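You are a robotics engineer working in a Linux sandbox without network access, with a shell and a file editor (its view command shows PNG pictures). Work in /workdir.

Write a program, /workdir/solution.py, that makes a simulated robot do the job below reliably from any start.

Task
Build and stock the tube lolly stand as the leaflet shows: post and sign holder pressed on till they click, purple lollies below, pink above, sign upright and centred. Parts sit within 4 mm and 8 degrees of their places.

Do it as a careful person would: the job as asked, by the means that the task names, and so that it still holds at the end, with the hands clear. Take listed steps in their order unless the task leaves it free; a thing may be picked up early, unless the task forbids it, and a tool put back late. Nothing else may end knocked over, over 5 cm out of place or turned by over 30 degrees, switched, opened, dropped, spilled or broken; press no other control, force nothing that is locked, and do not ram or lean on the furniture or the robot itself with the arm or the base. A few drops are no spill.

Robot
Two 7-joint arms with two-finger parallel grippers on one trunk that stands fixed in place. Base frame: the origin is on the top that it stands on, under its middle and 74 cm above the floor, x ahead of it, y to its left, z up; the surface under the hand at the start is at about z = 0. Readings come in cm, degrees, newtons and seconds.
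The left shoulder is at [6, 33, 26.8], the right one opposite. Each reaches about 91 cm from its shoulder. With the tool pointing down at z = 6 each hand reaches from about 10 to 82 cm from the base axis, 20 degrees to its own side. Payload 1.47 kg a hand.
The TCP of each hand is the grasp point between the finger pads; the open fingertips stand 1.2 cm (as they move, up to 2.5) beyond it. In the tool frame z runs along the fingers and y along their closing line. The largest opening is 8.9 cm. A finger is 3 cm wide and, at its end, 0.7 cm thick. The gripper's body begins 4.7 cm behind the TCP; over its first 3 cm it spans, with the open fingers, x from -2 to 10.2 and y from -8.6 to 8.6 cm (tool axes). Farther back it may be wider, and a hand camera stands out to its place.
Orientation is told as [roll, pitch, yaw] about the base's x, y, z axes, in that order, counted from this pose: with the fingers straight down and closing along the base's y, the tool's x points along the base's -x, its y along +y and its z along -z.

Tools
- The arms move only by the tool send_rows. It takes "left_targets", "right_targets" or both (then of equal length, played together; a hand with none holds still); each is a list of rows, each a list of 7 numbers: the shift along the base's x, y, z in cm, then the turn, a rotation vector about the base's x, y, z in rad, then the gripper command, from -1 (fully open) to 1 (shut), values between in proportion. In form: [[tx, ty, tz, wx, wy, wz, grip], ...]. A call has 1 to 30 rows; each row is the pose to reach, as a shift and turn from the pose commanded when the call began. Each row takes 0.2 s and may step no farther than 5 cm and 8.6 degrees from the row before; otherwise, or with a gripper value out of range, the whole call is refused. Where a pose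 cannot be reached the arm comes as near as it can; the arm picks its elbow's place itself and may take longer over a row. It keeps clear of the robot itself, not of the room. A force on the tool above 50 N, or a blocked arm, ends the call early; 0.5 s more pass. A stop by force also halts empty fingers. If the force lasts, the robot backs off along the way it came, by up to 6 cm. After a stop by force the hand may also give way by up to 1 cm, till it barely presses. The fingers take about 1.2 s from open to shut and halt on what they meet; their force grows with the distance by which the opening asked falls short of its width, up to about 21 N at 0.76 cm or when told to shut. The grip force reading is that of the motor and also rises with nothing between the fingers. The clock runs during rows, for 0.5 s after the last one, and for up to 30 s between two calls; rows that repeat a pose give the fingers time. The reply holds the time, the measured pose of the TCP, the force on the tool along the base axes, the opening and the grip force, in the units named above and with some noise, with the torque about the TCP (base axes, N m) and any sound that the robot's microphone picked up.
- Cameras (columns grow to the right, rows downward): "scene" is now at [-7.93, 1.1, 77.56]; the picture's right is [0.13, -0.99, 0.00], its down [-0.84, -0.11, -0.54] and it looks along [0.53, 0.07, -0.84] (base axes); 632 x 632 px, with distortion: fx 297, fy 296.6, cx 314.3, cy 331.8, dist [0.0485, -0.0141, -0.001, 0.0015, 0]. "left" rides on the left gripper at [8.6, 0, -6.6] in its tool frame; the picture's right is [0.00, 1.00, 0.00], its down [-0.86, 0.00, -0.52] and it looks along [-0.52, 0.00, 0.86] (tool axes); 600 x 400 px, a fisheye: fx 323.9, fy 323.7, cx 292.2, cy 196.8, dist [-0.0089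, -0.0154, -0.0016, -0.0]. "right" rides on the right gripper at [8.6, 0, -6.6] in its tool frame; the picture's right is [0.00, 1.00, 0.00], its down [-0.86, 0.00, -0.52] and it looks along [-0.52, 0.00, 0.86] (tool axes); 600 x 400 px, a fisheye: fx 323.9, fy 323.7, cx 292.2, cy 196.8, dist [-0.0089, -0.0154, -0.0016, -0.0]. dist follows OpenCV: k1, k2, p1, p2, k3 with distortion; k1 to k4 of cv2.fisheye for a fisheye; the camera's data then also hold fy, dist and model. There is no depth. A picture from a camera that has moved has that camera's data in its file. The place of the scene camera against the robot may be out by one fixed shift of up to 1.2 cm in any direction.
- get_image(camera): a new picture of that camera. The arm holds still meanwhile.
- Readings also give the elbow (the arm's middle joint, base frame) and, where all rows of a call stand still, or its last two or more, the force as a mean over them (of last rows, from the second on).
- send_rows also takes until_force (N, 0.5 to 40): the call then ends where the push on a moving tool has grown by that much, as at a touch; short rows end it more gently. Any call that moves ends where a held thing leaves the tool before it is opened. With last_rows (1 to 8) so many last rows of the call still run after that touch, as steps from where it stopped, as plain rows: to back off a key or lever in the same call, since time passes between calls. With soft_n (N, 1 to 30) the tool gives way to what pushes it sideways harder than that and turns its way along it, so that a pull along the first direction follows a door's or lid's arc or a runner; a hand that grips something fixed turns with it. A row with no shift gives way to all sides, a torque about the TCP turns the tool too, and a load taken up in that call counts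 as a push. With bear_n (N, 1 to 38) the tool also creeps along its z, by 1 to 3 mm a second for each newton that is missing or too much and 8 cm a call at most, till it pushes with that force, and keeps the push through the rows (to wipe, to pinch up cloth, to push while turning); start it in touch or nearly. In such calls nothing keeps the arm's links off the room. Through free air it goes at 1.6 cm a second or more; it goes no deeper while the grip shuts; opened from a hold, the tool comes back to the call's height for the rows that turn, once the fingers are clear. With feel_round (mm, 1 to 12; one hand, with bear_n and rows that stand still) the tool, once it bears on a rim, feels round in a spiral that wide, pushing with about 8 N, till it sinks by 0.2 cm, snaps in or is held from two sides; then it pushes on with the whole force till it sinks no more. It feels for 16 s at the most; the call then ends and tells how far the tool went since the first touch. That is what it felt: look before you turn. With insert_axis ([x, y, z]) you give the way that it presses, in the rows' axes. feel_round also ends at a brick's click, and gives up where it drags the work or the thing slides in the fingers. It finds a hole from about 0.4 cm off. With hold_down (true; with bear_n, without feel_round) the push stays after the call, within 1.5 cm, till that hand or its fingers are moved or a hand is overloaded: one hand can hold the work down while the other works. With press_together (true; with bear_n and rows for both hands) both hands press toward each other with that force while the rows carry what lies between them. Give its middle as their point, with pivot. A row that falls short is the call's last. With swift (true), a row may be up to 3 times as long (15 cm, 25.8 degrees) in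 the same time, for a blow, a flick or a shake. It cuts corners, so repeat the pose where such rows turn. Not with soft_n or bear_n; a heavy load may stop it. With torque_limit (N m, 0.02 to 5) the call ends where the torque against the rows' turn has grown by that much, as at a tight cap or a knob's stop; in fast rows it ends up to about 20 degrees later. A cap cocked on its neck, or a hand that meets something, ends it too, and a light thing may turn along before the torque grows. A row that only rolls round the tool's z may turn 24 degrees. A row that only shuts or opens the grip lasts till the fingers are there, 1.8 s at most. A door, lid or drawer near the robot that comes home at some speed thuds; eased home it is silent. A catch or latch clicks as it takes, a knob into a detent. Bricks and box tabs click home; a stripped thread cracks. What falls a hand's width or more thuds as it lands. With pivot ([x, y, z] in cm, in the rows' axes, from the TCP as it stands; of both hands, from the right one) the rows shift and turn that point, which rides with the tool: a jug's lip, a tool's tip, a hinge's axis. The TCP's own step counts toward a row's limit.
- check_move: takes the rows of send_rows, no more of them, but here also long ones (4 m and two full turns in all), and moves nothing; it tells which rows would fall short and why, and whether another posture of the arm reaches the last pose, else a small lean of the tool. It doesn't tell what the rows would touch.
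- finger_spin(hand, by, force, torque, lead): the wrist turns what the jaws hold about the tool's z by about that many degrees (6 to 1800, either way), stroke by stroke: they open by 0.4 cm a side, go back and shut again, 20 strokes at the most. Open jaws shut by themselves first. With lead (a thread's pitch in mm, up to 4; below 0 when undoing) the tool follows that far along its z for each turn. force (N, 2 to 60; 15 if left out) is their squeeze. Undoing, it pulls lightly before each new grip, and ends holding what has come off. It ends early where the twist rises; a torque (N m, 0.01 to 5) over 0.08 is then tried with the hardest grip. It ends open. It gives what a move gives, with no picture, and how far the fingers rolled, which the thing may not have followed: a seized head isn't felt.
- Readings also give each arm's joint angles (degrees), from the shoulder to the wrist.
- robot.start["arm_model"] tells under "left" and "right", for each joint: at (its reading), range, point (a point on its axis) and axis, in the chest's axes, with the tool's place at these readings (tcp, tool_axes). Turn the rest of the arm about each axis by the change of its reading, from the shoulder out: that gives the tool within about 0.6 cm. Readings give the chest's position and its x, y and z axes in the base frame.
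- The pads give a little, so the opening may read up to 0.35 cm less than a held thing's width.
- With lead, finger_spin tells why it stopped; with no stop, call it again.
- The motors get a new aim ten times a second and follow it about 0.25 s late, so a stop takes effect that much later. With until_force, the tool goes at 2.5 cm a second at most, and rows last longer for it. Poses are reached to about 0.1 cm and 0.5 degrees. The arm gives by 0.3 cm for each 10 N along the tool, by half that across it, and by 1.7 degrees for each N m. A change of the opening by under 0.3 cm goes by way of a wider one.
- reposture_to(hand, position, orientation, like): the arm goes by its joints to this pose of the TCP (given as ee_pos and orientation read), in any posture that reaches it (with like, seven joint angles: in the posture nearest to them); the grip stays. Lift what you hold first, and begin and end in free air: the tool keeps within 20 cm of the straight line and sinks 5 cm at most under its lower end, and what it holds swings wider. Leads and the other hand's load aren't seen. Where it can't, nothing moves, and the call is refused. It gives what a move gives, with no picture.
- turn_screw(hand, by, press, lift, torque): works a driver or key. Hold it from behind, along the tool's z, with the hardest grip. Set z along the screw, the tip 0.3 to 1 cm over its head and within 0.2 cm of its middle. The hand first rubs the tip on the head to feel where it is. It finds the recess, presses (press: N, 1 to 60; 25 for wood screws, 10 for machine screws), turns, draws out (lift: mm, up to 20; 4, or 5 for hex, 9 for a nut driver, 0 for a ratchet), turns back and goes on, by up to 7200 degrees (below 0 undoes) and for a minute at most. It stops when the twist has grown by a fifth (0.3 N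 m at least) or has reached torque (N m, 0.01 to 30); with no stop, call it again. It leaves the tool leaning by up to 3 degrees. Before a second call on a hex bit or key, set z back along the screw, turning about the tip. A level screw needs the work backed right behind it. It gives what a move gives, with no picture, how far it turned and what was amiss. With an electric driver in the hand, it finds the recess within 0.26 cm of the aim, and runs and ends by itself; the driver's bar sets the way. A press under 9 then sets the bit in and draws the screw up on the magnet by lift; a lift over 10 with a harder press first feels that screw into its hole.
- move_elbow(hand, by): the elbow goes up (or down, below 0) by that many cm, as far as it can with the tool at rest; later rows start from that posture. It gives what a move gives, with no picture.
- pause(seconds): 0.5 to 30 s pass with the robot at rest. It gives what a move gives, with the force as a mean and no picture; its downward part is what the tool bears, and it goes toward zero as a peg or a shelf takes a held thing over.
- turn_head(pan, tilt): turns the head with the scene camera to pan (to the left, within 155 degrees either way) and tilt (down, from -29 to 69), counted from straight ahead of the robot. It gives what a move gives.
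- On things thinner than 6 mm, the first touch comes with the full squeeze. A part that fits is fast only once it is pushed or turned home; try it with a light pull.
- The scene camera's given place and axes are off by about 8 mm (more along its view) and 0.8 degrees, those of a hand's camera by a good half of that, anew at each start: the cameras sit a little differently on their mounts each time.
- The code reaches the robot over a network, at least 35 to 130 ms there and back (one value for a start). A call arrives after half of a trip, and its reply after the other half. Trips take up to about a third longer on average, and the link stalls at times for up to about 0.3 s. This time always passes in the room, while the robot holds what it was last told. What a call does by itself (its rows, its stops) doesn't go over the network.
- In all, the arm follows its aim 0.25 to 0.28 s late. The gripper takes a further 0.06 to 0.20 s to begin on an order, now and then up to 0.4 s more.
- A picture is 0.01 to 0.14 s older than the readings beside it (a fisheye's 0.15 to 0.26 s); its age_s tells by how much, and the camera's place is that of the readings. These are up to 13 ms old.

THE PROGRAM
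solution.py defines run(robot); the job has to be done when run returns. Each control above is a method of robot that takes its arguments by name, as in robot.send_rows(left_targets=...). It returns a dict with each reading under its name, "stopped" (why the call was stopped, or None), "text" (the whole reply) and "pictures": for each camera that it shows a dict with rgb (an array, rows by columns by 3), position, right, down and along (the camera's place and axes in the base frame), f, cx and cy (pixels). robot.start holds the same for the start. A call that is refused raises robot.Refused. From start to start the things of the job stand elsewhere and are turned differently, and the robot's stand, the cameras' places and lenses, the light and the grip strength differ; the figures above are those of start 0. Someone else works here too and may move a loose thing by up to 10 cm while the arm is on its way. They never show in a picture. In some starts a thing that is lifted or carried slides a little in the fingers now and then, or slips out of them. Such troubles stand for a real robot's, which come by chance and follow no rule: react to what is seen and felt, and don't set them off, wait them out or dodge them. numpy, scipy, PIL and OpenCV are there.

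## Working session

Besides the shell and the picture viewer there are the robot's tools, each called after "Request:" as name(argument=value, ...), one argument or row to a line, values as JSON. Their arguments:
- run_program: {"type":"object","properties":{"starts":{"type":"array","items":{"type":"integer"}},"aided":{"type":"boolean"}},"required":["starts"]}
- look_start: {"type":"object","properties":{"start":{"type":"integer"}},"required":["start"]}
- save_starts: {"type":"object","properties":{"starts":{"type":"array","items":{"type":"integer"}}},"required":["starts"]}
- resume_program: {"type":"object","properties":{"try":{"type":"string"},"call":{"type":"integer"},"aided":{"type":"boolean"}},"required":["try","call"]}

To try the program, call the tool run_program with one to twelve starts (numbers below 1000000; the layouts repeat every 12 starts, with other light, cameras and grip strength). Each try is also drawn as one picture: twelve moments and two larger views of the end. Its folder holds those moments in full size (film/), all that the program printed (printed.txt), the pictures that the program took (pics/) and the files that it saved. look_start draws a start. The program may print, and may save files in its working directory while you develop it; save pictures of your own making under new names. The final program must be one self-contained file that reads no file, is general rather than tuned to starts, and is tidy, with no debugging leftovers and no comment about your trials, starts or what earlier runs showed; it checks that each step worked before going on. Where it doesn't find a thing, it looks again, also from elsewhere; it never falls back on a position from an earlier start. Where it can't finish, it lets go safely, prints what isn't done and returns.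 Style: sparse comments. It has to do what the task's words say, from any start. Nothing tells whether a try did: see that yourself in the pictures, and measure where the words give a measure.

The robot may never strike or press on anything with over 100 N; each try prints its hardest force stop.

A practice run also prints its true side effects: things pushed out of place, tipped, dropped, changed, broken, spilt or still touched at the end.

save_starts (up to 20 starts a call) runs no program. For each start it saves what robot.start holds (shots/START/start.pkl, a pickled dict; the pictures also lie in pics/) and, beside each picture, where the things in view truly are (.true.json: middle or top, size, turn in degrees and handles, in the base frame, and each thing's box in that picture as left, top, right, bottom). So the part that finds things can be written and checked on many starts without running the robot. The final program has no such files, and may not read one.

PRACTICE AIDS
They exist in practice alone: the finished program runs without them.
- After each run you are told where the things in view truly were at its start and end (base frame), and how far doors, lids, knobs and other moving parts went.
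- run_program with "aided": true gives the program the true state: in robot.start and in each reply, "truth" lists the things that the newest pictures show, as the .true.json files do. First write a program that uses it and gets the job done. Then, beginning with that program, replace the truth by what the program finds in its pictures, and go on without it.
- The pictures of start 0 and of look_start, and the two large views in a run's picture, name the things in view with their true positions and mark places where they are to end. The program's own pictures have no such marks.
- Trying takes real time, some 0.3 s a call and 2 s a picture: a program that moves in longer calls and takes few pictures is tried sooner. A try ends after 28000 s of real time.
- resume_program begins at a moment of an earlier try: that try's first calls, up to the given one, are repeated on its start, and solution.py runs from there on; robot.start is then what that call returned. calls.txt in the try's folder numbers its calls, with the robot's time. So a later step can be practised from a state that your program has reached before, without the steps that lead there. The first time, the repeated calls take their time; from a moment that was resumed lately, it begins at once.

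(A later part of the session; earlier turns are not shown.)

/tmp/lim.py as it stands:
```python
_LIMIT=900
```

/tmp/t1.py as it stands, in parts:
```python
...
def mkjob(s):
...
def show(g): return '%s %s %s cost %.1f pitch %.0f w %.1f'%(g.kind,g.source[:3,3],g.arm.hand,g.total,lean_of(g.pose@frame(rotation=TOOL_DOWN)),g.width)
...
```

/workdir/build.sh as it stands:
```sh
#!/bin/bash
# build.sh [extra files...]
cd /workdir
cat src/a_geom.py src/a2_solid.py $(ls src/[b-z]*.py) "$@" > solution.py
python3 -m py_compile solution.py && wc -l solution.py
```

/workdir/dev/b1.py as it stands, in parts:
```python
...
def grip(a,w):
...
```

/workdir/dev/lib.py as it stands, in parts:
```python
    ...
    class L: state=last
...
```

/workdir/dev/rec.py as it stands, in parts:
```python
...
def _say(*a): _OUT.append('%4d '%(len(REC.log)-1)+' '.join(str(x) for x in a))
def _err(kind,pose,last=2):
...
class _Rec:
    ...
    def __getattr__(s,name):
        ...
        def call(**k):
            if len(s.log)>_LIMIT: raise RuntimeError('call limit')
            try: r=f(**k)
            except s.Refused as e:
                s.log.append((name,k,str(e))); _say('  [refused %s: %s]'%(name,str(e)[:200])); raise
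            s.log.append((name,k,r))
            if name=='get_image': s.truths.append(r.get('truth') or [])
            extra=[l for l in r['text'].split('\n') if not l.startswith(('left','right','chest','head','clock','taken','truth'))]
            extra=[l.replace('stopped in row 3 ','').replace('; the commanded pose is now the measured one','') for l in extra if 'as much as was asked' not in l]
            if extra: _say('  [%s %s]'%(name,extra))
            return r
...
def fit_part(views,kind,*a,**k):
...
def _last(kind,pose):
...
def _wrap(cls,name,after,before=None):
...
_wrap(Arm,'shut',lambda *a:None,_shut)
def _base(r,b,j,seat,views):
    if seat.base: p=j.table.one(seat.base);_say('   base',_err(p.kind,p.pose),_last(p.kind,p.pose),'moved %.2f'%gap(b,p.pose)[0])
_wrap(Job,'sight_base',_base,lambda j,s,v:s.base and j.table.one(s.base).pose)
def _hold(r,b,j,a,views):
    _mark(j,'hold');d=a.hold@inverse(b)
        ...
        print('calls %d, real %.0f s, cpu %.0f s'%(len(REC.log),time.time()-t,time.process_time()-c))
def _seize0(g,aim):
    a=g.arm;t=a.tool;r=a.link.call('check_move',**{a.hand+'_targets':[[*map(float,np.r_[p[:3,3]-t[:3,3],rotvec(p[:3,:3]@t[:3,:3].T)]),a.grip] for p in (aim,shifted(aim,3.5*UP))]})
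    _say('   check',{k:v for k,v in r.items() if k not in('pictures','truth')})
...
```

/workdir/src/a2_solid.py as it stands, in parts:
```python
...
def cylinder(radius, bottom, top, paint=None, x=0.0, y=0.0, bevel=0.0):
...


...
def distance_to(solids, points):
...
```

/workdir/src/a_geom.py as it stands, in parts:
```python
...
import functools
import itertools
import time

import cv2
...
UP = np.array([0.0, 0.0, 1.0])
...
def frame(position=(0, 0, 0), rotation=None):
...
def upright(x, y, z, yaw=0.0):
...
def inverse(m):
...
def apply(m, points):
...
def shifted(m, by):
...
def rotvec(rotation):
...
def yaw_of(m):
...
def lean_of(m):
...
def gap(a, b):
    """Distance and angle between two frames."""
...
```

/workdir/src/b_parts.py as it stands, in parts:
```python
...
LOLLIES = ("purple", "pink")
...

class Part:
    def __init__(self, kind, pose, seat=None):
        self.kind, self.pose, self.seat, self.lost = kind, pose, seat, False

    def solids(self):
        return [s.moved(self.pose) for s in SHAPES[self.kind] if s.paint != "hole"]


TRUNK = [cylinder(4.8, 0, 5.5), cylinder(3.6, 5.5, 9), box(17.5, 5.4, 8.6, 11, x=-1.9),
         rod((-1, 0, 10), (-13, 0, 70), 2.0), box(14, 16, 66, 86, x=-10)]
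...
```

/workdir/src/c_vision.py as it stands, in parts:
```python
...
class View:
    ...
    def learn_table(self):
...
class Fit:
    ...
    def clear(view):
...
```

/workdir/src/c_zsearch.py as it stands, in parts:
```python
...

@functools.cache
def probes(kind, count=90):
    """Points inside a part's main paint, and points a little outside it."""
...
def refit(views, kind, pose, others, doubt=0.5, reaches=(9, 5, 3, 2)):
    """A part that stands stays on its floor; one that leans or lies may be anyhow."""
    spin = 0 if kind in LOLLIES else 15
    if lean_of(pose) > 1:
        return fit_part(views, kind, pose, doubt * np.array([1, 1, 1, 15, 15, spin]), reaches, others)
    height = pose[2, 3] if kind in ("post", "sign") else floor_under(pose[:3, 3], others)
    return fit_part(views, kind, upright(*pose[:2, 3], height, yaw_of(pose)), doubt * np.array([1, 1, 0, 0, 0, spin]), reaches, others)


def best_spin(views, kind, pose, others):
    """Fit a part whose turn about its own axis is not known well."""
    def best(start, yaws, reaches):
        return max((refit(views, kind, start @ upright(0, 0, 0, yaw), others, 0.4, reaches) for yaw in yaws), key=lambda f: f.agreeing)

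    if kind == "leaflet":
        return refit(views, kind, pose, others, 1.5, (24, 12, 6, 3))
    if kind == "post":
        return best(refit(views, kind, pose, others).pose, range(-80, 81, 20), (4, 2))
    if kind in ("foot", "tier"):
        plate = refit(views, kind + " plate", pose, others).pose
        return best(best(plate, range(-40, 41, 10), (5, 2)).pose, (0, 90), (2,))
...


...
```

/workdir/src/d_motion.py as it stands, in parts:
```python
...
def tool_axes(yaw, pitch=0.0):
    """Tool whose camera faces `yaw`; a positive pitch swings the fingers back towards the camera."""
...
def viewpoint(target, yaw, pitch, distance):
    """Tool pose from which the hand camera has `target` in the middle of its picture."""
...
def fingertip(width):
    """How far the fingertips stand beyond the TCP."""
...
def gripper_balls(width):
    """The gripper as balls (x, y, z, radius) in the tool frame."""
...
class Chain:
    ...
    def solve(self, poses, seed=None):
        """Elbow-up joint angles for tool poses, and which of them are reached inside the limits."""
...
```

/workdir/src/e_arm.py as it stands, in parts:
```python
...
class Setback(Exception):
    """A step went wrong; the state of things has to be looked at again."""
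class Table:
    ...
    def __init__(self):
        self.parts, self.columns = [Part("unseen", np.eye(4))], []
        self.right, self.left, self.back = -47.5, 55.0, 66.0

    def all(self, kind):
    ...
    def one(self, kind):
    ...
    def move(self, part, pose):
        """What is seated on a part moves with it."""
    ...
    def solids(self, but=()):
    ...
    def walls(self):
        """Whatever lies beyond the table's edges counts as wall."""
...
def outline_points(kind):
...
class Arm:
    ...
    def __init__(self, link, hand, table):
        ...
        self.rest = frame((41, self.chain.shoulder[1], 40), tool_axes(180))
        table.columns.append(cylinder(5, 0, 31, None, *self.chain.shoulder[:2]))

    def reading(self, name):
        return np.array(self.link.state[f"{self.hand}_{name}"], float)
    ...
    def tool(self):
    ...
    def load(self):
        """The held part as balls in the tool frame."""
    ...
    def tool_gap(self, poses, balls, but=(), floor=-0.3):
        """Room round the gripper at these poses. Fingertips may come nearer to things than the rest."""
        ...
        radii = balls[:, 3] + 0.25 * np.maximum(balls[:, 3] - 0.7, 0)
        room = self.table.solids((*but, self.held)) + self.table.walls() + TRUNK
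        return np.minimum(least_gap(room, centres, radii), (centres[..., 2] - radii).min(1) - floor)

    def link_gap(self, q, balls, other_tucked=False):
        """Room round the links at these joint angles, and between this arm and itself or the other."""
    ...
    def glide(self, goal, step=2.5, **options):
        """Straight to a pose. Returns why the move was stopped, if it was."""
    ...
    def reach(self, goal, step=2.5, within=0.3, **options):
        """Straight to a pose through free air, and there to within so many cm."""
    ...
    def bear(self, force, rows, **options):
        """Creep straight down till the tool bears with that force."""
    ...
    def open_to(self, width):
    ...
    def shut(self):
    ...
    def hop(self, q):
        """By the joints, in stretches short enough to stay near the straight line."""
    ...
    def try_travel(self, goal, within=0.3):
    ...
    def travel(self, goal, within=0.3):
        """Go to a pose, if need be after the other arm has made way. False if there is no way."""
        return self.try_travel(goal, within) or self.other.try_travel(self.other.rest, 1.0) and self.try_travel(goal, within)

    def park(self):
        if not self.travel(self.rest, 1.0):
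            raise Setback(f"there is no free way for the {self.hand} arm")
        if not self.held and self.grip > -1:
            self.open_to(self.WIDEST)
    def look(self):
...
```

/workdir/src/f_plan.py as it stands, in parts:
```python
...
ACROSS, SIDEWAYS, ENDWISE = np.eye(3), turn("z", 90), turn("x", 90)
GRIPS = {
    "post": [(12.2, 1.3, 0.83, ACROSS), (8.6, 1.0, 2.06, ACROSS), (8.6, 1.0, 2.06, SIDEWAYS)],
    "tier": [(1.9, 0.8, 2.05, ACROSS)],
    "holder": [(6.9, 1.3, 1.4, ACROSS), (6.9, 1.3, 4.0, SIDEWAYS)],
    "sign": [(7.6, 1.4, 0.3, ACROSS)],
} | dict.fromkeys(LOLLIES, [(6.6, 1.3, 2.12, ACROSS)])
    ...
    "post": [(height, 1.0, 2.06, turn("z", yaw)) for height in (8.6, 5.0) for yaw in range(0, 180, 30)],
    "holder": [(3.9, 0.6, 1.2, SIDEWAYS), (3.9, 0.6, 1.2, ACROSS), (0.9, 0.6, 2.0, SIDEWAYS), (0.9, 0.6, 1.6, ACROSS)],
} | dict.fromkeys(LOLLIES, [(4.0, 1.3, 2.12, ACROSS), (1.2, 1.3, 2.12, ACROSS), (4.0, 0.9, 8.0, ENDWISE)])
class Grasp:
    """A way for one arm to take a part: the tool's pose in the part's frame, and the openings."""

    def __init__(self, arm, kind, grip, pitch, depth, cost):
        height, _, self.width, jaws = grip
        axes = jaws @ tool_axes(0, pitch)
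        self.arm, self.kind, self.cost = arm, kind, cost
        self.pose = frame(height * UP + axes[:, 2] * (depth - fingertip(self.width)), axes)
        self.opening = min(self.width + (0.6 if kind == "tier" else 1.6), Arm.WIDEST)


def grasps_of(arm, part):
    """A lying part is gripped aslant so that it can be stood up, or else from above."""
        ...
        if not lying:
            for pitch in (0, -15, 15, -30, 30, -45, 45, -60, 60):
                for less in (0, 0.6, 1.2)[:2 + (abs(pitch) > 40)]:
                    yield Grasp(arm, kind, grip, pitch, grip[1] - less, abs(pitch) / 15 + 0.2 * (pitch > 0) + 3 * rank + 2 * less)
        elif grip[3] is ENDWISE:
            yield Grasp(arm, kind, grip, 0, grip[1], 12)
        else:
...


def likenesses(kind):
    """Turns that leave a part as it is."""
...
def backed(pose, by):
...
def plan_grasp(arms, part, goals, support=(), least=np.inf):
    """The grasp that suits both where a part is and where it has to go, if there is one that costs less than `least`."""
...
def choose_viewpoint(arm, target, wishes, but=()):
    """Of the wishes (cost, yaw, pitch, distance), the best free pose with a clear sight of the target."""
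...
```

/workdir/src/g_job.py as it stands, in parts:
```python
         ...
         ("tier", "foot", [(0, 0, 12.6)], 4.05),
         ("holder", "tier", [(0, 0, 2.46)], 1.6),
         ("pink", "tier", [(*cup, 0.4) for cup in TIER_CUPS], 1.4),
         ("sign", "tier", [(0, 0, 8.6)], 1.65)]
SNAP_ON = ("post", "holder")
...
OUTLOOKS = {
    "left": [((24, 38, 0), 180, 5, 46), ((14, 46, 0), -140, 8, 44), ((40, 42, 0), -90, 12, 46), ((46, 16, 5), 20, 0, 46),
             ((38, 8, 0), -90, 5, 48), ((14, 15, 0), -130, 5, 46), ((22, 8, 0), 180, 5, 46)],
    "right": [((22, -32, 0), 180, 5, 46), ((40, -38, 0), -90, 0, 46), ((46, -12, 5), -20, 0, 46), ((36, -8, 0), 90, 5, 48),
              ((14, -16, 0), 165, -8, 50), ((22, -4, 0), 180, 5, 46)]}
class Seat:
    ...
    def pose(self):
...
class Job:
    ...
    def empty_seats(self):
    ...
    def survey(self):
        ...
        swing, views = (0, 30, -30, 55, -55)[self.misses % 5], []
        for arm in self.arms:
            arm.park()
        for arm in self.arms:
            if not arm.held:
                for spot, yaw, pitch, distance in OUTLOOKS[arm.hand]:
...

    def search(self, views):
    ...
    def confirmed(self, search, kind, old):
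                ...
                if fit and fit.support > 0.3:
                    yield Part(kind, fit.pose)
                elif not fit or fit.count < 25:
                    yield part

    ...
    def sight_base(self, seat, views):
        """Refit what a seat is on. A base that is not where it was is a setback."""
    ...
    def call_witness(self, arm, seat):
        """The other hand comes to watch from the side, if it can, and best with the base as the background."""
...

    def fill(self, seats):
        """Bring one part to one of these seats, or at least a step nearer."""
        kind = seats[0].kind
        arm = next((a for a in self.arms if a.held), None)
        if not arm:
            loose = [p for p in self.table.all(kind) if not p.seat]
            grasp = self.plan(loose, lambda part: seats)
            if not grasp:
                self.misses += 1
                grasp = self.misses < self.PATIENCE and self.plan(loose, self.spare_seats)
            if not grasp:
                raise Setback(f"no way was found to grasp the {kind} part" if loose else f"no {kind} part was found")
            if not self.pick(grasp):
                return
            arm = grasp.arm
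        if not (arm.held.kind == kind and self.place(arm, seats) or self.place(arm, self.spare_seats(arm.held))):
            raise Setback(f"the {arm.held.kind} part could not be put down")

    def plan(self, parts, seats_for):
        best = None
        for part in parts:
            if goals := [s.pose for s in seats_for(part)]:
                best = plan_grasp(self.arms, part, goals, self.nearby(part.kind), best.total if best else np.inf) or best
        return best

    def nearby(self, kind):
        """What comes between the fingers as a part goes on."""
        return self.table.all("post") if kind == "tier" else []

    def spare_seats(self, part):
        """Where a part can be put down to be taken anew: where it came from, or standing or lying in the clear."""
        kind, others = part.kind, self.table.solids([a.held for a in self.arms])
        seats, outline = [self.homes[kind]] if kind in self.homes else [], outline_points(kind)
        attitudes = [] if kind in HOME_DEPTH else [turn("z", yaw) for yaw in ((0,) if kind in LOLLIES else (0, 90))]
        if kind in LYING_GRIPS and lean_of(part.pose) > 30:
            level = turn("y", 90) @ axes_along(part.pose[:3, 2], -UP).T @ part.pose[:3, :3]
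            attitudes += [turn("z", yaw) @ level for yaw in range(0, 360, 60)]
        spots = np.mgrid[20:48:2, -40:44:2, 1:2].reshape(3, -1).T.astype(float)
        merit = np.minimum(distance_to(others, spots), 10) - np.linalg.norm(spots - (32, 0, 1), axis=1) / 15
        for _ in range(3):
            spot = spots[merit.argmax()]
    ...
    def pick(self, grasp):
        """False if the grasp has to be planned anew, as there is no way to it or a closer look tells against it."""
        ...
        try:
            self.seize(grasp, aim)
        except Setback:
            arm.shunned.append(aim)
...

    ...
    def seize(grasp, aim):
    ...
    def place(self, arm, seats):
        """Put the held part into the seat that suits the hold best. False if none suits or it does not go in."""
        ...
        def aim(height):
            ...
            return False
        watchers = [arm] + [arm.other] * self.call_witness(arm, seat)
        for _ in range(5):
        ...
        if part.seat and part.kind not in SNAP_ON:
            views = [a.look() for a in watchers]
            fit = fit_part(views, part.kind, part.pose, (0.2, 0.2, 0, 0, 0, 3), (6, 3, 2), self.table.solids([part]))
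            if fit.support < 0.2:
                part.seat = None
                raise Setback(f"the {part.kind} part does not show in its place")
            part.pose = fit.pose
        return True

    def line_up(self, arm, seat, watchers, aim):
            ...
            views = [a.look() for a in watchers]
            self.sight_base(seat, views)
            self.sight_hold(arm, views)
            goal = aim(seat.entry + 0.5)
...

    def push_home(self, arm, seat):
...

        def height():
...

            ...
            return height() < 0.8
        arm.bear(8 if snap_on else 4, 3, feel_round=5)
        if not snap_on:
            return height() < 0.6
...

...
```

```bash
cd /workdir && python3 - <<'EOF'
import re
def sub(f,a,b,n=1):
    s=open(f).read();assert s.count(a)>=1,(f,a);open(f,'w').write(s.replace(a,b) if n==0 else s.replace(a,b,n))
E='src/e_arm.py';G='src/g_job.py';F='src/f_plan.py';Z='src/c_zsearch.py'
sub(E,'self.parts, self.columns = [Part("unseen", np.eye(4))], []','self.parts, self.columns, self.flanges = [Part("unseen", np.eye(4))], [], []')
sub(E,'''        table.columns.append(cylinder(5, 0, 31, None, *self.chain.shoulder[:2]))
''','''        table.columns.append(cylinder(5, 0, 31, None, *self.chain.shoulder[:2]))
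        table.flanges += [cylinder(radius, 0, top, None, *self.chain.shoulder[:2]) for radius, top in ((6.95, 10), (6.2, 16))]
''')
sub(E,'self.table.walls() + TRUNK\n','self.table.walls() + self.table.flanges + TRUNK\n')
sub(E,'''        return self.try_travel(goal, within) or self.other.try_travel(self.other.rest, 1.0) and self.try_travel(goal, within)

    def park(self):
        if not self.travel(self.rest, 1.0):
            raise Setback(f"there is no free way for the {self.hand} arm")
''','''        if self.try_travel(goal, within):
            return True
        if not self.other.try_travel(self.other.rest, 1.0):
            return False
        if self.try_travel(goal, within):
            return True
        self.other.hop(self.TUCKED)
        return self.try_travel(goal, within)

    def can_reach(self, goal):
        """Whether the robot itself sees a straight way to the goal."""
        row = [*map(float, np.r_[goal[:3, 3] - self.tool[:3, 3], rotvec(goal[:3, :3] @ self.tool[:3, :3].T)]), self.grip]
        short = re.search(r"short by ([\\d.]+) cm", self.link.call("check_move", **{f"{self.hand}_targets": [row]})["text"])
        return not short or float(short[1]) < 0.4

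    def park(self):
        for _ in range(4):
            if self.travel(self.rest, 1.0):
                break
            self.glide(shifted(self.tool, 8 * UP), until_force=6)
        else:
            raise Setback(f"there is no free way for the {self.hand} arm")
''')
sub('src/a_geom.py','import itertools\n','import itertools\nimport re\n')
sub(F,'''            for pitch in (0, -15, 15, -30, 30, -45, 45, -60, 60):
                for less in (0, 0.6, 1.2)[:2 + (abs(pitch) > 40)]:
                    yield Grasp(arm, kind, grip, pitch, grip[1] - less, abs(pitch) / 15 + 0.2 * (pitch > 0) + 3 * rank + 2 * less)
''','''            for pitch, less in itertools.product((0, -15, 15, -30, 30, -45, 45, -60, 60), (0, 0.6, 1.2, 1.8)):
                if less < 1 or abs(pitch) >= 30 and less < 1.5 or abs(pitch) == 45 and kind in LOLLIES:
                    yield Grasp(arm, kind, grip, pitch, grip[1] - less, abs(pitch) / 15 + 0.2 * (pitch > 0) + 3 * rank + 2 * less)
''')
sub(F,'''[(3.9, 0.6, 1.2, SIDEWAYS), (3.9, 0.6, 1.2, ACROSS), (0.9, 0.6, 2.0, SIDEWAYS), (0.9, 0.6, 1.6, ACROSS)]''','''[(3.9, 0.6, 1.3, SIDEWAYS), (3.9, 0.6, 1.3, ACROSS), (0.9, 0.6, 2.05, SIDEWAYS), (0.9, 0.6, 1.6, ACROSS)]''')
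sub(Z,'''        return fit_part(views, kind, pose, doubt * np.array([1, 1, 1, 15, 15, spin]), reaches, others)
''','''        fit = fit_part(views, kind, pose, doubt * np.array([1, 1, 1, 15, 15, spin]), reaches, others)
        fit.pose = shifted(fit.pose, max(0.0, -apply(fit.pose, outline_points(kind))[:, 2].min()) * UP)
        return fit
''')
sub(Z,'''def best_spin(''','''def news(fit, views, part, others):
    """A part keeps its known pose unless the fit suits the views clearly better."""
    known = fit_part(views, part.kind, part.pose, np.zeros(6), (2,), others)
    return fit.pose if fit.support > 1.25 * known.support + 0.03 else part.pose


def best_spin(''')
# outline_points moves to the parts
s=open(E).read();m=re.search(r'def outline_points.*?\n\n\n',s,re.S);open(E,'w').write(s.replace(m[0],''))
sub('src/b_parts.py','class Part:','@functools.cache\n'+m[0]+'class Part:')
sub(G,'''         ("holder", "tier", [(0, 0, 2.46)], 1.6),''','''         ("holder", "foot", [(0, 0, 15.06)], 1.6),''')
sub(G,'''("sign", "tier", [(0, 0, 8.6)], 1.65)]''','''("sign", "foot", [(0, 0, 21.35)], 1.5)]''')
sub(G,'''        for arm in self.arms:
            arm.park()
        for arm in self.arms:
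            if not arm.held:''','''        for arm in sorted(self.arms, key=lambda a: a.tool[2, 3]):
            arm.park()
        for arm in self.arms:
            if not arm.held:''')
sub(G,'''                    yield Part(kind, fit.pose)
                elif not fit''','''                    yield Part(kind, news(fit, views, part, others))
                elif not fit''')
s=open(G).read();m=re.search(r'    def sight_base.*?\n\n',s,re.S)
sub(G,m[0],'''    def sight_stand(self, views):
        """Refit the foot and the tier on it. A stand that is not where it was is a setback."""
        astray = []
        for base in self.table.all("foot") + [tier for tier in self.table.all("tier") if tier.seat]:
            others = self.table.solids([base])
            fit = fit_part(views, base.kind, base.pose, (0.25, 0.25, 0, 0, 0, 2), (8, 4, 2), others)
            if fit.support > 0.25:
                self.table.move(base, news(fit, views, base, others))
            astray.append(fit.support <= 0.25 and fit.count > 25)
        if all(astray):
            raise Setback("the stand is not where it was")

''')
sub(G,'''            self.sight_base(seat, views)
''','''            if seat.base:
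                self.sight_stand(views)
''')
sub(G,'''        try:
            self.seize(grasp, aim)''','''        if not arm.can_reach(aim):
            arm.shunned.append(aim)
            return False
        try:
            self.seize(grasp, aim)''')
sub(G,'''            views = [a.look() for a in watchers]
            fit = fit_part(views, part.kind, part.pose, (0.2, 0.2, 0, 0, 0, 3), (6, 3, 2), self.table.solids([part]))
            if fit.support < 0.2:
                part.seat = None
                raise Setback(f"the {part.kind} part does not show in its place")
            part.pose = fit.pose
        return True
''','''            views, others = [a.look() for a in watchers], self.table.solids([part])
            fit = fit_part(views, part.kind, part.pose, (0.2, 0.2, 0, 3 * (part.kind == "sign"), 0, 3), (6, 3, 2), others)
            if fit.support < 0.2 and fit.count > 25:
                part.seat = None
                raise Setback(f"the {part.kind} part does not show in its place")
            if part.kind == "sign":
                self.centre_sign(arm, part, aim(0))
            else:
                part.pose = news(fit, views, part, others)
        return True

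    def centre_sign(self, arm, sign, grip):
        """The sign is loose in its slot: measure it from both sides, and pinch it upright and to the middle if it is off."""
        middle, facing = apply(sign.pose, 4.5 * UP), yaw_of(sign.pose) + 90
        for _ in range(3):
            views = []
            for side in (-40, 40):
                wishes = [(abs(swing) / 15 + abs(pitch + 15) / 30 + far / 10, facing + back + side + swing, pitch, 24 + far)
                          for back in (0, 180) for swing in (-15, 0, 15) for pitch in (0, -15, -25) for far in (0, 6)]
                if any(arm.other.try_travel(pose, 1.0) for pose in choose_viewpoint(arm.other, middle, wishes, [sign])):
                    views.append(arm.other.look())
            fit = views and fit_part(views, "sign", sign.pose, (0.3, 0.15, 0.1, 3, 1, 2), (8, 4, 2), self.table.solids([sign]))
            if not fit or fit.support < 0.3:
                return
            off = apply(inverse(sign.pose) @ fit.pose, 4.5 * UP)[:2]
            if np.linalg.norm(off) < 0.24:
                return
            arm.reach(shifted(grip, off[0] * sign.pose[:3, 0]), 0.5, 0.1, until_force=4)
            arm.shut()
            arm.reach(grip, 0.1, 0.1, until_force=4)
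            arm.open_to(1.5)
            arm.reach(backed(grip, 6), 1.5, 0.5)
''')
sub(G,'''        arm.bear(8 if snap_on else 4, 3, feel_round=5)
        if not snap_on:''','''        arm.bear(4, 5 + int(6 * seat.entry))
        if height() > seat.entry - 0.4:
            arm.bear(8 if snap_on else 4, 3, feel_round=5)
        if not snap_on and height() > 0.15:
            arm.bear(4, 8)
        if not snap_on:''')
R='dev/rec.py'
sub(R,'''def _base(r,b,j,seat,views):
    if seat.base: p=j.table.one(seat.base);_say('   base',_err(p.kind,p.pose),_last(p.kind,p.pose),'moved %.2f'%gap(b,p.pose)[0])
_wrap(Job,'sight_base',_base,lambda j,s,v:s.base and j.table.one(s.base).pose)''','''def _base(r,b,j,views):
    for p,q in b: _say('   base',p.kind,_err(p.kind,p.pose),_last(p.kind,np.eye(4)),'moved %.2f %.1f'%gap(q,p.pose))
_wrap(Job,'sight_stand',_base,lambda j,v:[(p,p.pose) for p in j.table.parts if p.kind=='foot' or p.kind=='tier' and p.seat])
_wrap(Job,'centre_sign',lambda r,b,j,a,s,g:[_say('   signfit',_err('sign',f[4]),apply(inverse(s.pose)@f[4],4.5*UP),lean_of(f[4]),f[2]) for f in REC.fits],lambda *a:REC.fits.clear())''')
s=open(R).read();open(R,'w').write(s[:s.index('def _seize0')])
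sub(R,"if 'as much as was asked' not in l]","if 'as much as was asked' not in l and 'every row is' not in l]")
EOF
echo "_LIMIT=1000" > /tmp/lim.py; ./build.sh dev/rec.py /tmp/lim.py; time python3 /tmp/t1.py 7 1
```

```text
1795 solution.py
-- 7
  NO PLAN purple [ 9.9 25.6  0. ] 8s
   holder [26.34  5.23  1.09] right cost 6.7 pitch 60 w 1.4 direct 5s
-- 1
   holder [23.87 -0.11  0.94] left cost 11.0 pitch 90 w 1.3 restage [27.93 18.42  0.8 ] lean 90 41s
   holder [27.93 18.42  0.8 ] left cost 4.6 pitch 60 w 4.0 direct 2s
real	2m15.282s
user	2m11.774s
sys	0m0.403s
```

```bash
cd /workdir && cat > /tmp/a4.py <<'EOF'
exec(open('/tmp/t1.py').read().split("if __name__")[0])
R,J=mkjob(7);p=[p for p in J.table.all('purple') if p.pose[0,3]<11][0]
for a in J.arms:
  for g in grasps_of(a,p):
    P=[p.pose@s@g.pose for s in likenesses('purple')];b=gripper_balls(g.opening)
    gaps=np.min([a.tool_gap([backed(x,by) for x in P],b,[p],-8) for by in (0,2,5)],0)
    for i in np.nonzero(gaps>-0.1)[0]:
        ways=[P[i],backed(P[i],7),shifted(P[i],7*UP)];q,f=a.chain.solve(ways)
        print(a.hand,P[i][:3,2],'cam',P[i][2,0].round(1),'c %.1f gap %.2f'%(g.cost,gaps[i]),f*1,a.link_gap(q,b,True),q[0].round(),np.ptp(q,axis=0).max().round())
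EOF
python3 /tmp/a4.py | head -60
```

```text
(no output)
```

```bash
cd /workdir && cat > /tmp/a4.py <<'EOF'
exec(open('/tmp/t1.py').read().split("if __name__")[0])
R,J=mkjob(7);p=[p for p in J.table.all('purple') if p.pose[0,3]<11][0];a=J.arms[0];L=[]
for g in grasps_of(a,p):
    for s in likenesses('purple'):
        P=p.pose@s@g.pose;b=gripper_balls(g.opening);c=apply(P,b[:,:3]);r=b[:,3]+.25*np.maximum(b[:,3]-.7,0)
        f=distance_to(J.table.flanges,c)-r;o=min((distance_to(J.table.solids([p])+TRUNK,apply(backed(P,by),b[:,:3]))-r).min() for by in (0,2,5))
        L.append((min(f.min(),o),f.min(),o,b[f.argmin()],P[:3,2],g.cost))
for l in sorted(L,key=lambda l:-l[0])[:12]: print('%.2f fl %.2f other %.2f'%l[:3],*l[3:])
EOF
python3 /tmp/a4.py | head -60
```

```text
-0.25 fl -0.25 other 0.07 [ 9.  -0.8 -7.8  2.1] [-0.14  0.22 -0.97] 2.4
-0.26 fl -0.26 other 0.89 [ 1.2  -2.21  2.07  0.36] [-0.08  0.25 -0.97] 2.4
-0.31 fl -0.31 other 0.89 [-3.8  0.  -9.   2.3] [-0.08  0.25 -0.97] 2.2
-0.31 fl -0.31 other 0.24 [-3.8  0.  -9.   2.3] [-0.14  0.22 -0.97] 2.2
-0.33 fl -0.33 other 0.40 [-1.2   2.21  2.07  0.36] [ 0.15  0.69 -0.71] 6.6
-0.33 fl -0.33 other 0.40 [ 1.2  -2.21  2.07  0.36] [ 0.15  0.69 -0.71] 6.800000000000001
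-0.44 fl -0.44 other 0.93 [ 1.2  -2.21  2.07  0.36] [ 0.18  0.85 -0.5 ] 6.6
-0.44 fl -0.44 other 0.93 [-1.2   2.21  2.07  0.36] [ 0.18  0.85 -0.5 ] 6.4
-0.47 fl -0.47 other -0.33 [-1.2   2.21  2.07  0.36] [-0.03  0.5  -0.87] 4.4
-0.47 fl -0.47 other -0.33 [ 1.2  -2.21  2.07  0.36] [-0.03  0.5  -0.87] 4.6
-0.71 fl -0.71 other -0.03 [-1.2   2.21  2.07  0.36] [ 0.15  0.69 -0.71] 5.4
-0.71 fl -0.71 other -0.03 [ 1.2  -2.21  2.07  0.36] [ 0.15  0.69 -0.71] 5.6
```

```bash
cd /workdir && python3 - <<'EOF'
def sub(f,a,b):
    s=open(f).read();assert s.count(a)==1,(f,a);open(f,'w').write(s.replace(a,b))
F='src/f_plan.py'
sub(F,'''    def __init__(self, arm, kind, grip, pitch, depth, cost):
        height, _, self.width, jaws = grip
        axes = jaws @ tool_axes(0, pitch)
        self.arm, self.kind, self.cost = arm, kind, cost
        self.pose = frame(height * UP + axes[:, 2] * (depth - fingertip(self.width)), axes)
        self.opening = min(self.width + (0.6 if kind == "tier" else 1.6), Arm.WIDEST)
''','''    def __init__(self, arm, kind, grip, pitch, depth, cost, aside=0.0):
        height, _, self.width, jaws = grip
        axes = jaws @ tool_axes(0, pitch)
        self.arm, self.kind, self.cost = arm, kind, cost
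        self.pose = frame(height * UP + axes[:, 2] * (depth - fingertip(self.width)) + aside * np.sign(pitch) * jaws[:, 0], axes)
        self.opening = min(self.width + (0.6 if kind == "tier" else 0.9 if aside else 1.6), Arm.WIDEST)
''')
sub(F,'''            for pitch, less in itertools.product((0, -15, 15, -30, 30, -45, 45, -60, 60), (0, 0.6, 1.2, 1.8)):
                if less < 1 or abs(pitch) >= 30 and less < 1.5 or abs(pitch) == 45 and kind in LOLLIES:
                    yield Grasp(arm, kind, grip, pitch, grip[1] - less, abs(pitch) / 15 + 0.2 * (pitch > 0) + 3 * rank + 2 * less)
''','''            for pitch in (0, -15, 15, -22, 22, -30, 30, -45, 45, -60, 60):
                for less, aside in ((0, 0), (0.6, 0), (0.3, 0.5), (0.3, 1.0))[:4 if pitch else 2]:
                    cost = abs(pitch) / 15 + 0.2 * (pitch > 0) + 3 * rank + 2 * less + 3 * aside
                    yield Grasp(arm, kind, grip, pitch, grip[1] - less, cost, aside)
''')
EOF
python3 /tmp/a4.py | head; time python3 /tmp/t1.py 7
```

```text
0.10 fl 0.10 other 0.37 [-3.8  0.  -9.   2.3] [-0.14  0.22 -0.97] 4.6
0.09 fl 0.09 other 0.30 [-3.8  0.  -9.   2.3] [-0.01  0.26 -0.97] 4.6
0.03 fl 0.10 other 0.03 [-3.8  0.  -9.   2.3] [-0.08  0.25 -0.97] 4.6
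-0.05 fl -0.05 other 0.04 [-1.2  -2.21  2.07  0.36] [-0.2   0.31 -0.93] 2.6666666666666665
-0.12 fl -0.12 other 0.94 [-1.2   1.86  2.12  0.36] [ 0.18  0.85 -0.5 ] 7.6
-0.12 fl -0.12 other 0.94 [ 1.2  -1.86  2.12  0.36] [ 0.18  0.85 -0.5 ] 7.8
-0.16 fl -0.16 other 0.39 [-1.2  -1.86  2.12  0.36] [-0.23  0.12 -0.97] 4.6
-0.16 fl 0.11 other -0.16 [ 1.2  -1.86  2.12  0.36] [-0.02  0.37 -0.93] 5.266666666666667
-0.16 fl 0.11 other -0.16 [-1.2   1.86  2.12  0.36] [-0.02  0.37 -0.93] 5.066666666666666
-0.25 fl -0.25 other -0.25 [ 1.2  -2.21  2.07  0.36] [-0.12  0.36 -0.93] 2.8666666666666663
-- 7
  NO PLAN purple [ 9.9 25.6  0. ] 13s
   holder [26.34  5.23  1.09] right cost 6.7 pitch 60 w 1.4 direct 5s
real	0m50.273s
user	0m50.297s
sys	0m0.144s
```

```bash
cd /workdir && cat > /tmp/a5.py <<'EOF'
exec(open('/tmp/t1.py').read().split("if __name__")[0])
R,J=mkjob(7);p=[p for p in J.table.all('purple') if p.pose[0,3]<11][0];L=[];p.pose[:2,3]=9.92,25.65
for a in J.arms:
  for g in grasps_of(a,p):
    for s in range(0,360,8):
        P=p.pose@upright(0,0,0,s)@g.pose;b=gripper_balls(g.opening);c=apply(P,b[:,:3]);r=b[:,3]+.25*np.maximum(b[:,3]-.7,0)
        f=distance_to(J.table.flanges,c)-r
        if f.min()<-0.8: continue
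        o=min((distance_to(J.table.solids([p])+TRUNK,apply(backed(P,by),b[:,:3]))-r).min() for by in (0,2,5))
        if o<0.1: continue
        q,fine=a.chain.solve([P,backed(P,7),shifted(P,7*UP)])
        if fine.all(): L.append((a.hand,P,g.opening,f.min(),b[f.argmin()],o,a.link_gap(q,b,True).min(),q[0],g.cost))
print(len(L),sum(l[0]=='left' for l in L));pickle.dump(L,open('/tmp/cand.pkl','wb'))
open('/tmp/cand.py','w').write('CAND='+repr([(l[0],l[1].round(5).tolist(),l[2]) for l in L])+'\n')
EOF
python3 /tmp/a5.py; cat > /tmp/exp1.py <<'EOF'

import pickle
def run(robot):
    job=Job(robot);job.table.parts=[]
    for a in job.arms: a.park()
    out={}
    for a in job.arms:
        if a.hand=='right': a.other.hop(Arm.TUCKED)
        for w in sorted({c[2] for c in CAND}):
            a.open_to(w)
            for i,(h,P,o) in enumerate(CAND):
                if h!=a.hand or o!=w: continue
                P=np.array(P);t=a.tool;P[:3,:3]=Rotation.from_matrix(P[:3,:3]).as_matrix()
                rows=[[*map(float,np.r_[p[:3,3]-t[:3,3],rotvec(p[:3,:3]@t[:3,:3].T)]),a.grip] for p in (shifted(backed(P,7),12*UP),backed(P,7),P)]
                out[i]=robot.check_move(**{a.hand+'_targets':rows})['text']
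    pickle.dump(out,open('chk.pkl','wb'))
EOF
./build.sh /tmp/cand.py /tmp/exp1.py
```

```text
66 6
1725 solution.py
```

Request:
run_program(
  starts=[7],
)

```text
start 7: the program ran to its end; ended at 27 s after 76 calls; force stops 0; side effects: none; picture: runs/019_start7/film.png
truly, at the start (base frame, cm): weighted stand foot middle [39.5, 4.4, 1.9], turned -3.0 degrees; upper tier middle [38.0, 22.4, 1.2], turned 177.0 degrees; stand sign middle [13.3, 2.7, 5.1], turned -98.0 degrees; purple tube lolly middle [39.2, 38.0, 4.4], turned 35.0 degrees; purple tube lolly middle [51.6, 37.8, 4.0], turned 59.0 degrees; purple tube lolly middle [9.9, 25.6, 4.0], turned -162.0 degrees; purple tube lolly middle [32.0, 54.0, 4.0], turned -80.0 degrees; pink tube lolly middle [20.8, -11.9, 4.0], turned 109.0 degrees; pink tube lolly middle [27.2, 1.0, 4.0], turned 80.0 degrees; pink tube lolly middle [14.9, -13.5, 4.0], turned -56.0 degrees; pink tube lolly middle [27.4, -12.5, 4.0], turned -94.0 degrees; stand post middle [16.8, 20.1, 8.2], turned -60.0 degrees; sign holder middle [24.3, 8.5, 1.7], turned -58.0 degrees; grape lolly tray middle [35.8, 39.4, 1.1], turned -91.0 degrees; leaflet middle [61.0, 4.2, 13.3], turned -90.0 degrees; strawberry lolly tray middle [33.0, -25.0, 1.1], turned -90.0 degrees
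truly, at the end (base frame, cm): weighted stand foot middle [39.5, 4.4, 1.9], turned -3.0 degrees; upper tier middle [38.0, 22.4, 1.2], turned 177.0 degrees; stand sign middle [13.3, 2.7, 5.1], turned -98.0 degrees; purple tube lolly middle [39.2, 38.0, 4.4], turned 35.0 degrees; purple tube lolly middle [51.6, 37.8, 4.0], turned 59.0 degrees; purple tube lolly middle [9.9, 25.6, 4.0], turned -162.0 degrees; purple tube lolly middle [32.0, 54.0, 4.0], turned -80.0 degrees; pink tube lolly middle [20.8, -11.9, 4.0], turned 109.0 degrees; pink tube lolly middle [27.2, 1.0, 4.0], turned 80.0 degrees; pink tube lolly middle [14.9, -13.5, 4.0], turned -56.0 degrees; pink tube lolly middle [27.4, -12.5, 4.0], turned -94.0 degrees; stand post middle [16.8, 20.1, 8.2], turned -60.0 degrees; sign holder middle [24.3, 8.5, 1.7], turned -58.0 degrees; strawberry lolly tray middle [33.0, -25.0, 1.1], turned -90.0 degrees; grape lolly tray middle [35.8, 39.4, 1.1], turned -91.0 degrees
```

```bash
cd /workdir && python3 - <<'EOF'
import pickle,re,numpy as np
np.set_printoptions(precision=2,suppress=True,linewidth=200)
L=pickle.load(open('/tmp/cand.pkl','rb'));O=pickle.load(open('runs/019_start7/chk.pkl','rb'))
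for i in sorted(O,key=lambda i:-L[i][3])[:40]:
    l=L[i];t=O[i];m=re.findall(r'row (\d): ([^;]*); short by ([\d.]+)',t)
    print(l[0][0],l[1][:3,2],'up' if l[1][2,0]>0 else 'dn','fl %.2f'%l[3],'tip' if l[4][3]<1 else 'big','oth %.2f link %.1f'%l[5:7],[(a,b[-8:],c) for a,b,c in m] or 'OK','noposture'*('no clear' in t))
EOF
```

```text
r [-0.12  0.23 -0.97] dn fl 0.07 big oth 0.22 link -0.7 OK 
r [-0.15  0.21 -0.97] dn fl 0.07 big oth 0.53 link -0.7 [('3', "t's body", '0.4')] noposture
r [-0.02  0.26 -0.97] dn fl 0.07 big oth 0.27 link -0.7 [('3', 'ther arm', '0.7')] noposture
r [ 0.12  0.86 -0.5 ] up fl -0.05 tip oth 0.62 link -5.3 [('3', "t's body", '0.5')] noposture
l [ 0.18  0.85 -0.5 ] dn fl -0.16 tip oth 0.98 link -4.0 [('3', "t's body", '0.8')] noposture
r [ 0.18  0.85 -0.5 ] dn fl -0.16 tip oth 0.98 link -0.1 [('2', "t's body", '1.0')] noposture
r [ 0.05  0.37 -0.93] up fl -0.24 tip oth 0.14 link -4.0 [('1', 'ther arm', '1.4')] noposture
r [-0.11  0.24 -0.97] up fl -0.25 big oth 0.99 link -6.5 [('1', 'ther arm', '4.6')] noposture
r [-0.14  0.22 -0.97] up fl -0.25 big oth 0.15 link -6.5 [('1', 'ther arm', '4.5')] noposture
r [-0.05  0.25 -0.97] dn fl -0.29 big oth 0.44 link -1.1 [('3', 'ther arm', '2.7')] noposture
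l [ 0.15  0.69 -0.71] dn fl -0.30 tip oth 0.28 link 1.7 [('3', "t's body", '0.9')] noposture
r [ 0.15  0.69 -0.71] dn fl -0.30 tip oth 0.28 link 1.7 [('3', "t's body", '7.1')] noposture
r [-0.09  0.24 -0.97] dn fl -0.30 big oth 0.50 link -1.2 [('3', "t's body", '3.3')] noposture
r [-0.15  0.21 -0.97] dn fl -0.30 big oth 0.24 link -1.2 [('3', "t's body", '2.5')] noposture
r [-0.12  0.23 -0.97] dn fl -0.30 big oth 0.70 link -1.2 [('3', "t's body", '1.6')] noposture
r [-0.24  0.1  -0.97] dn fl -0.32 tip oth 0.35 link -0.7 [('3', "t's body", '3.1')] noposture
r [ 0.05  0.25 -0.97] dn fl -0.32 tip oth 0.55 link -0.7 [('2', 'ther arm', '4.1')] noposture
r [-0.09  0.24 -0.97] dn fl -0.33 big oth 0.95 link -1.6 [('2', 'ther arm', '3.8')] noposture
r [-0.12  0.23 -0.97] dn fl -0.33 big oth 0.86 link -1.6 [('3', 'ther arm', '2.7')] noposture
r [ 0.08  0.37 -0.93] dn fl -0.35 tip oth 0.35 link 0.4 [('3', "t's body", '1.9')] noposture
r [-0.02  0.26 -0.97] dn fl -0.36 tip oth 0.53 link -1.1 [('2', 'ther arm', '4.0')] noposture
r [-0.07  0.25 -0.97] up fl -0.39 tip oth 0.88 link -6.4 [('1', 'ther arm', '4.4')] noposture
r [ 0.19  0.68 -0.71] up fl -0.39 tip oth 0.83 link -0.3 [('3', "t's body", '1.0')] noposture
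r [ 0.1   0.36 -0.93] up fl -0.44 tip oth 0.47 link -3.5 [('1', 'ther arm', '1.3')] noposture
r [ 0.14  0.48 -0.87] up fl -0.45 tip oth 0.34 link -2.8 [('3', 'ther arm', '6.4')] noposture
l [ 0.24  0.66 -0.71] dn fl -0.49 tip oth 1.38 link -1.3 [('3', "t's body", '1.5')] noposture
r [ 0.24  0.66 -0.71] dn fl -0.49 tip oth 1.38 link -1.3 [('1', "t's body", '2.1')] noposture
r [-0.    0.37 -0.93] up fl -0.50 tip oth 0.13 link -4.6 [('1', 'ther arm', '1.9')] noposture
r [ 0.12  0.86 -0.5 ] up fl -0.50 tip oth 0.28 link -5.3 [('3', "t's body", '0.9')] noposture
r [ 0.13  0.35 -0.93] dn fl -0.53 tip oth 0.68 link 0.2 [('3', "t's body", '6.8')] noposture
r [ 0.17  0.47 -0.87] dn fl -0.53 tip oth 0.72 link 1.3 [('3', "t's body", '3.4')] noposture
r [-0.    0.26 -0.97] up fl -0.54 big oth 0.63 link -5.1 [('1', 'ther arm', '3.4')] noposture
r [-0.04  0.26 -0.97] up fl -0.54 big oth 0.47 link -5.6 [('1', 'ther arm', '3.8')] noposture
r [-0.07  0.25 -0.97] up fl -0.54 big oth 0.45 link -5.9 [('1', 'ther arm', '4.1')] noposture
r [-0.11  0.24 -0.97] up fl -0.54 big oth 0.58 link -5.9 [('1', 'ther arm', '4.3')] noposture
r [ 0.07  0.25 -0.97] up fl -0.54 big oth 0.66 link -3.7 [('1', 'ther arm', '2.1')] noposture
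r [ 0.04  0.26 -0.97] up fl -0.54 big oth 0.60 link -4.4 [('1', 'ther arm', '2.7')] noposture
r [-0.    0.26 -0.97] up fl -0.54 big oth 0.42 link -4.9 [('1', 'ther arm', '3.1')] noposture
r [-0.04  0.26 -0.97] up fl -0.54 big oth 0.15 link -5.3 [('1', 'ther arm', '3.4')] noposture
r [-0.11  0.24 -0.97] up fl -0.54 big oth 0.12 link -5.5 [('1', 'ther arm', '3.8')] noposture
```

```bash
cd /workdir && python3 - <<'EOF'
import re
def sub(f,a,b):
    s=open(f).read();assert s.count(a)==1,(f,a);open(f,'w').write(s.replace(a,b))
F='src/f_plan.py';G='src/g_job.py'
sub(F,'(0, -15, 15, -22, 22, -30, 30, -45, 45, -60, 60)','(0, -15, 15, -30, 30, -45, 45, -60, 60)')
sub(F,'((0, 0), (0.6, 0), (0.3, 0.5), (0.3, 1.0))[:4 if pitch else 2]','((0, 0), (0.6, 0), (0.3, 0.8))[:3 if pitch else 2]')
s=open(G).read();m=re.search(r'    def fill.*?(?=    def nearby)',s,re.S)
sub(G,m[0],'''    def fill(self, seats):
        """Bring one part to one of these seats, or at least a step nearer."""
        kind = seats[0].kind
        arm = min((a for a in self.arms if a.held), key=lambda a: a.held.kind != kind, default=None)
        if not arm:
            loose = [p for p in self.table.all(kind) if not p.seat]
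            grasp = self.plan(loose, seats) or self.lift_obstacle(loose) and self.plan(loose, seats)
            if not grasp:
                raise Setback(f"no way was found to grasp the {kind} part" if loose else f"no {kind} part was found")
            if not self.pick(grasp):
                return
            arm = grasp.arm
        if not (arm.held.kind == kind and self.place(arm, seats) or self.place(arm, self.spare_seats(arm.held))):
            raise Setback(f"the {arm.held.kind} part could not be put down")

    def plan(self, parts, seats):
        """The best grasp that gets one of the parts into a seat, or else to where it can be taken anew."""
        arms, best = [a for a in self.arms if not a.held], None
        for direct in (True, False):
            for part in parts:
                if goals := [s.pose for s in (seats if direct else self.spare_seats(part))]:
                    best = plan_grasp(arms, part, goals, self.nearby(part.kind), best.total if best else np.inf) or best
            self.misses += direct and not best
            if best or self.misses >= self.PATIENCE:
                break
        return best

    def lift_obstacle(self, parts):
        """One hand lifts a loose neighbour that leaves the other no room to grasp."""
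        loose = [p for p in self.table.parts if p.kind in GRIPS and not p.seat and not p.lost]
        pairs = [(gap(part.pose, obstacle.pose)[0], part, obstacle) for part in parts for obstacle in loose if obstacle is not part]
        for distance, part, obstacle in sorted(pairs, key=lambda p: p[0])[:4]:
            obstacle.lost = True
            freed = [plan_grasp([arm.other], part, [part.pose]) for arm in self.arms]
            obstacle.lost = False
            lifts = [(lift.total + grasp.total, lift) for arm, grasp in zip(self.arms, freed)
                     if grasp and (lift := plan_grasp([arm], obstacle, [obstacle.pose]))]
            if lifts and self.misses < self.PATIENCE:
                return self.pick(min(lifts, key=lambda option: option[0])[1])
        return False

''')
sub(G,'''        for arm in self.arms:
            if not arm.held:
                for spot, yaw, pitch, distance in OUTLOOKS[arm.hand]:
                    if any(arm.try_travel(viewpoint(spot, y, pitch, distance), 1.0) for y in (yaw + swing, yaw)):
                        views.append(arm.look())
                        views[-1].learn_table()
                arm.park()
''','''        for arm in [a for a in self.arms if not a.held] or self.arms:
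            for spot, yaw, pitch, distance in OUTLOOKS[arm.hand]:
                if any(arm.try_travel(viewpoint(spot, y, pitch, distance), 1.0) for y in (yaw + swing, yaw)):
                    views.append(arm.look())
                    views[-1].learn_table()
            arm.park()
''')
sub(G,'watchers = [arm] + [arm.other] * self.call_witness(arm, seat)','watchers = [arm] + [arm.other] * (not arm.other.held and self.call_witness(arm, seat))')
sub(G,'for distance, part, obstacle in sorted','for _, part, obstacle in sorted')
EOF
cat > /tmp/a6.py <<'EOF'
exec(open('/tmp/t1.py').read().split("if __name__")[0])
R,J=mkjob(7);p=[p for p in J.table.all('purple') if p.pose[0,3]<11][0];seats=J.empty_seats()[:1]
t=time.time();print(J.plan([p],seats),time.time()-t)
def pk(g):
    print(show(g));g.arm.held=g.part;g.arm.hold=inverse(g.pose);g.part.pose=g.arm.tool@g.arm.hold;return True
J.pick=pk
print(J.lift_obstacle([p]),time.time()-t);g=J.plan([p],seats);print(show(g),(g.source@g.pose)[:3,2],time.time()-t)
EOF
python3 /tmp/a6.py; ./build.sh dev/rec.py /tmp/lim.py
```

```text
None 5.21819281578064
post [16.8  20.1   0.85] right cost 5.5 pitch 0 w 0.8
True 7.449371337890625
purple [ 9.9 25.6  0. ] left cost 11.6 pitch 45 w 2.1 [-0.39  0.59 -0.71] 8.118854284286499
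1811 solution.py
```

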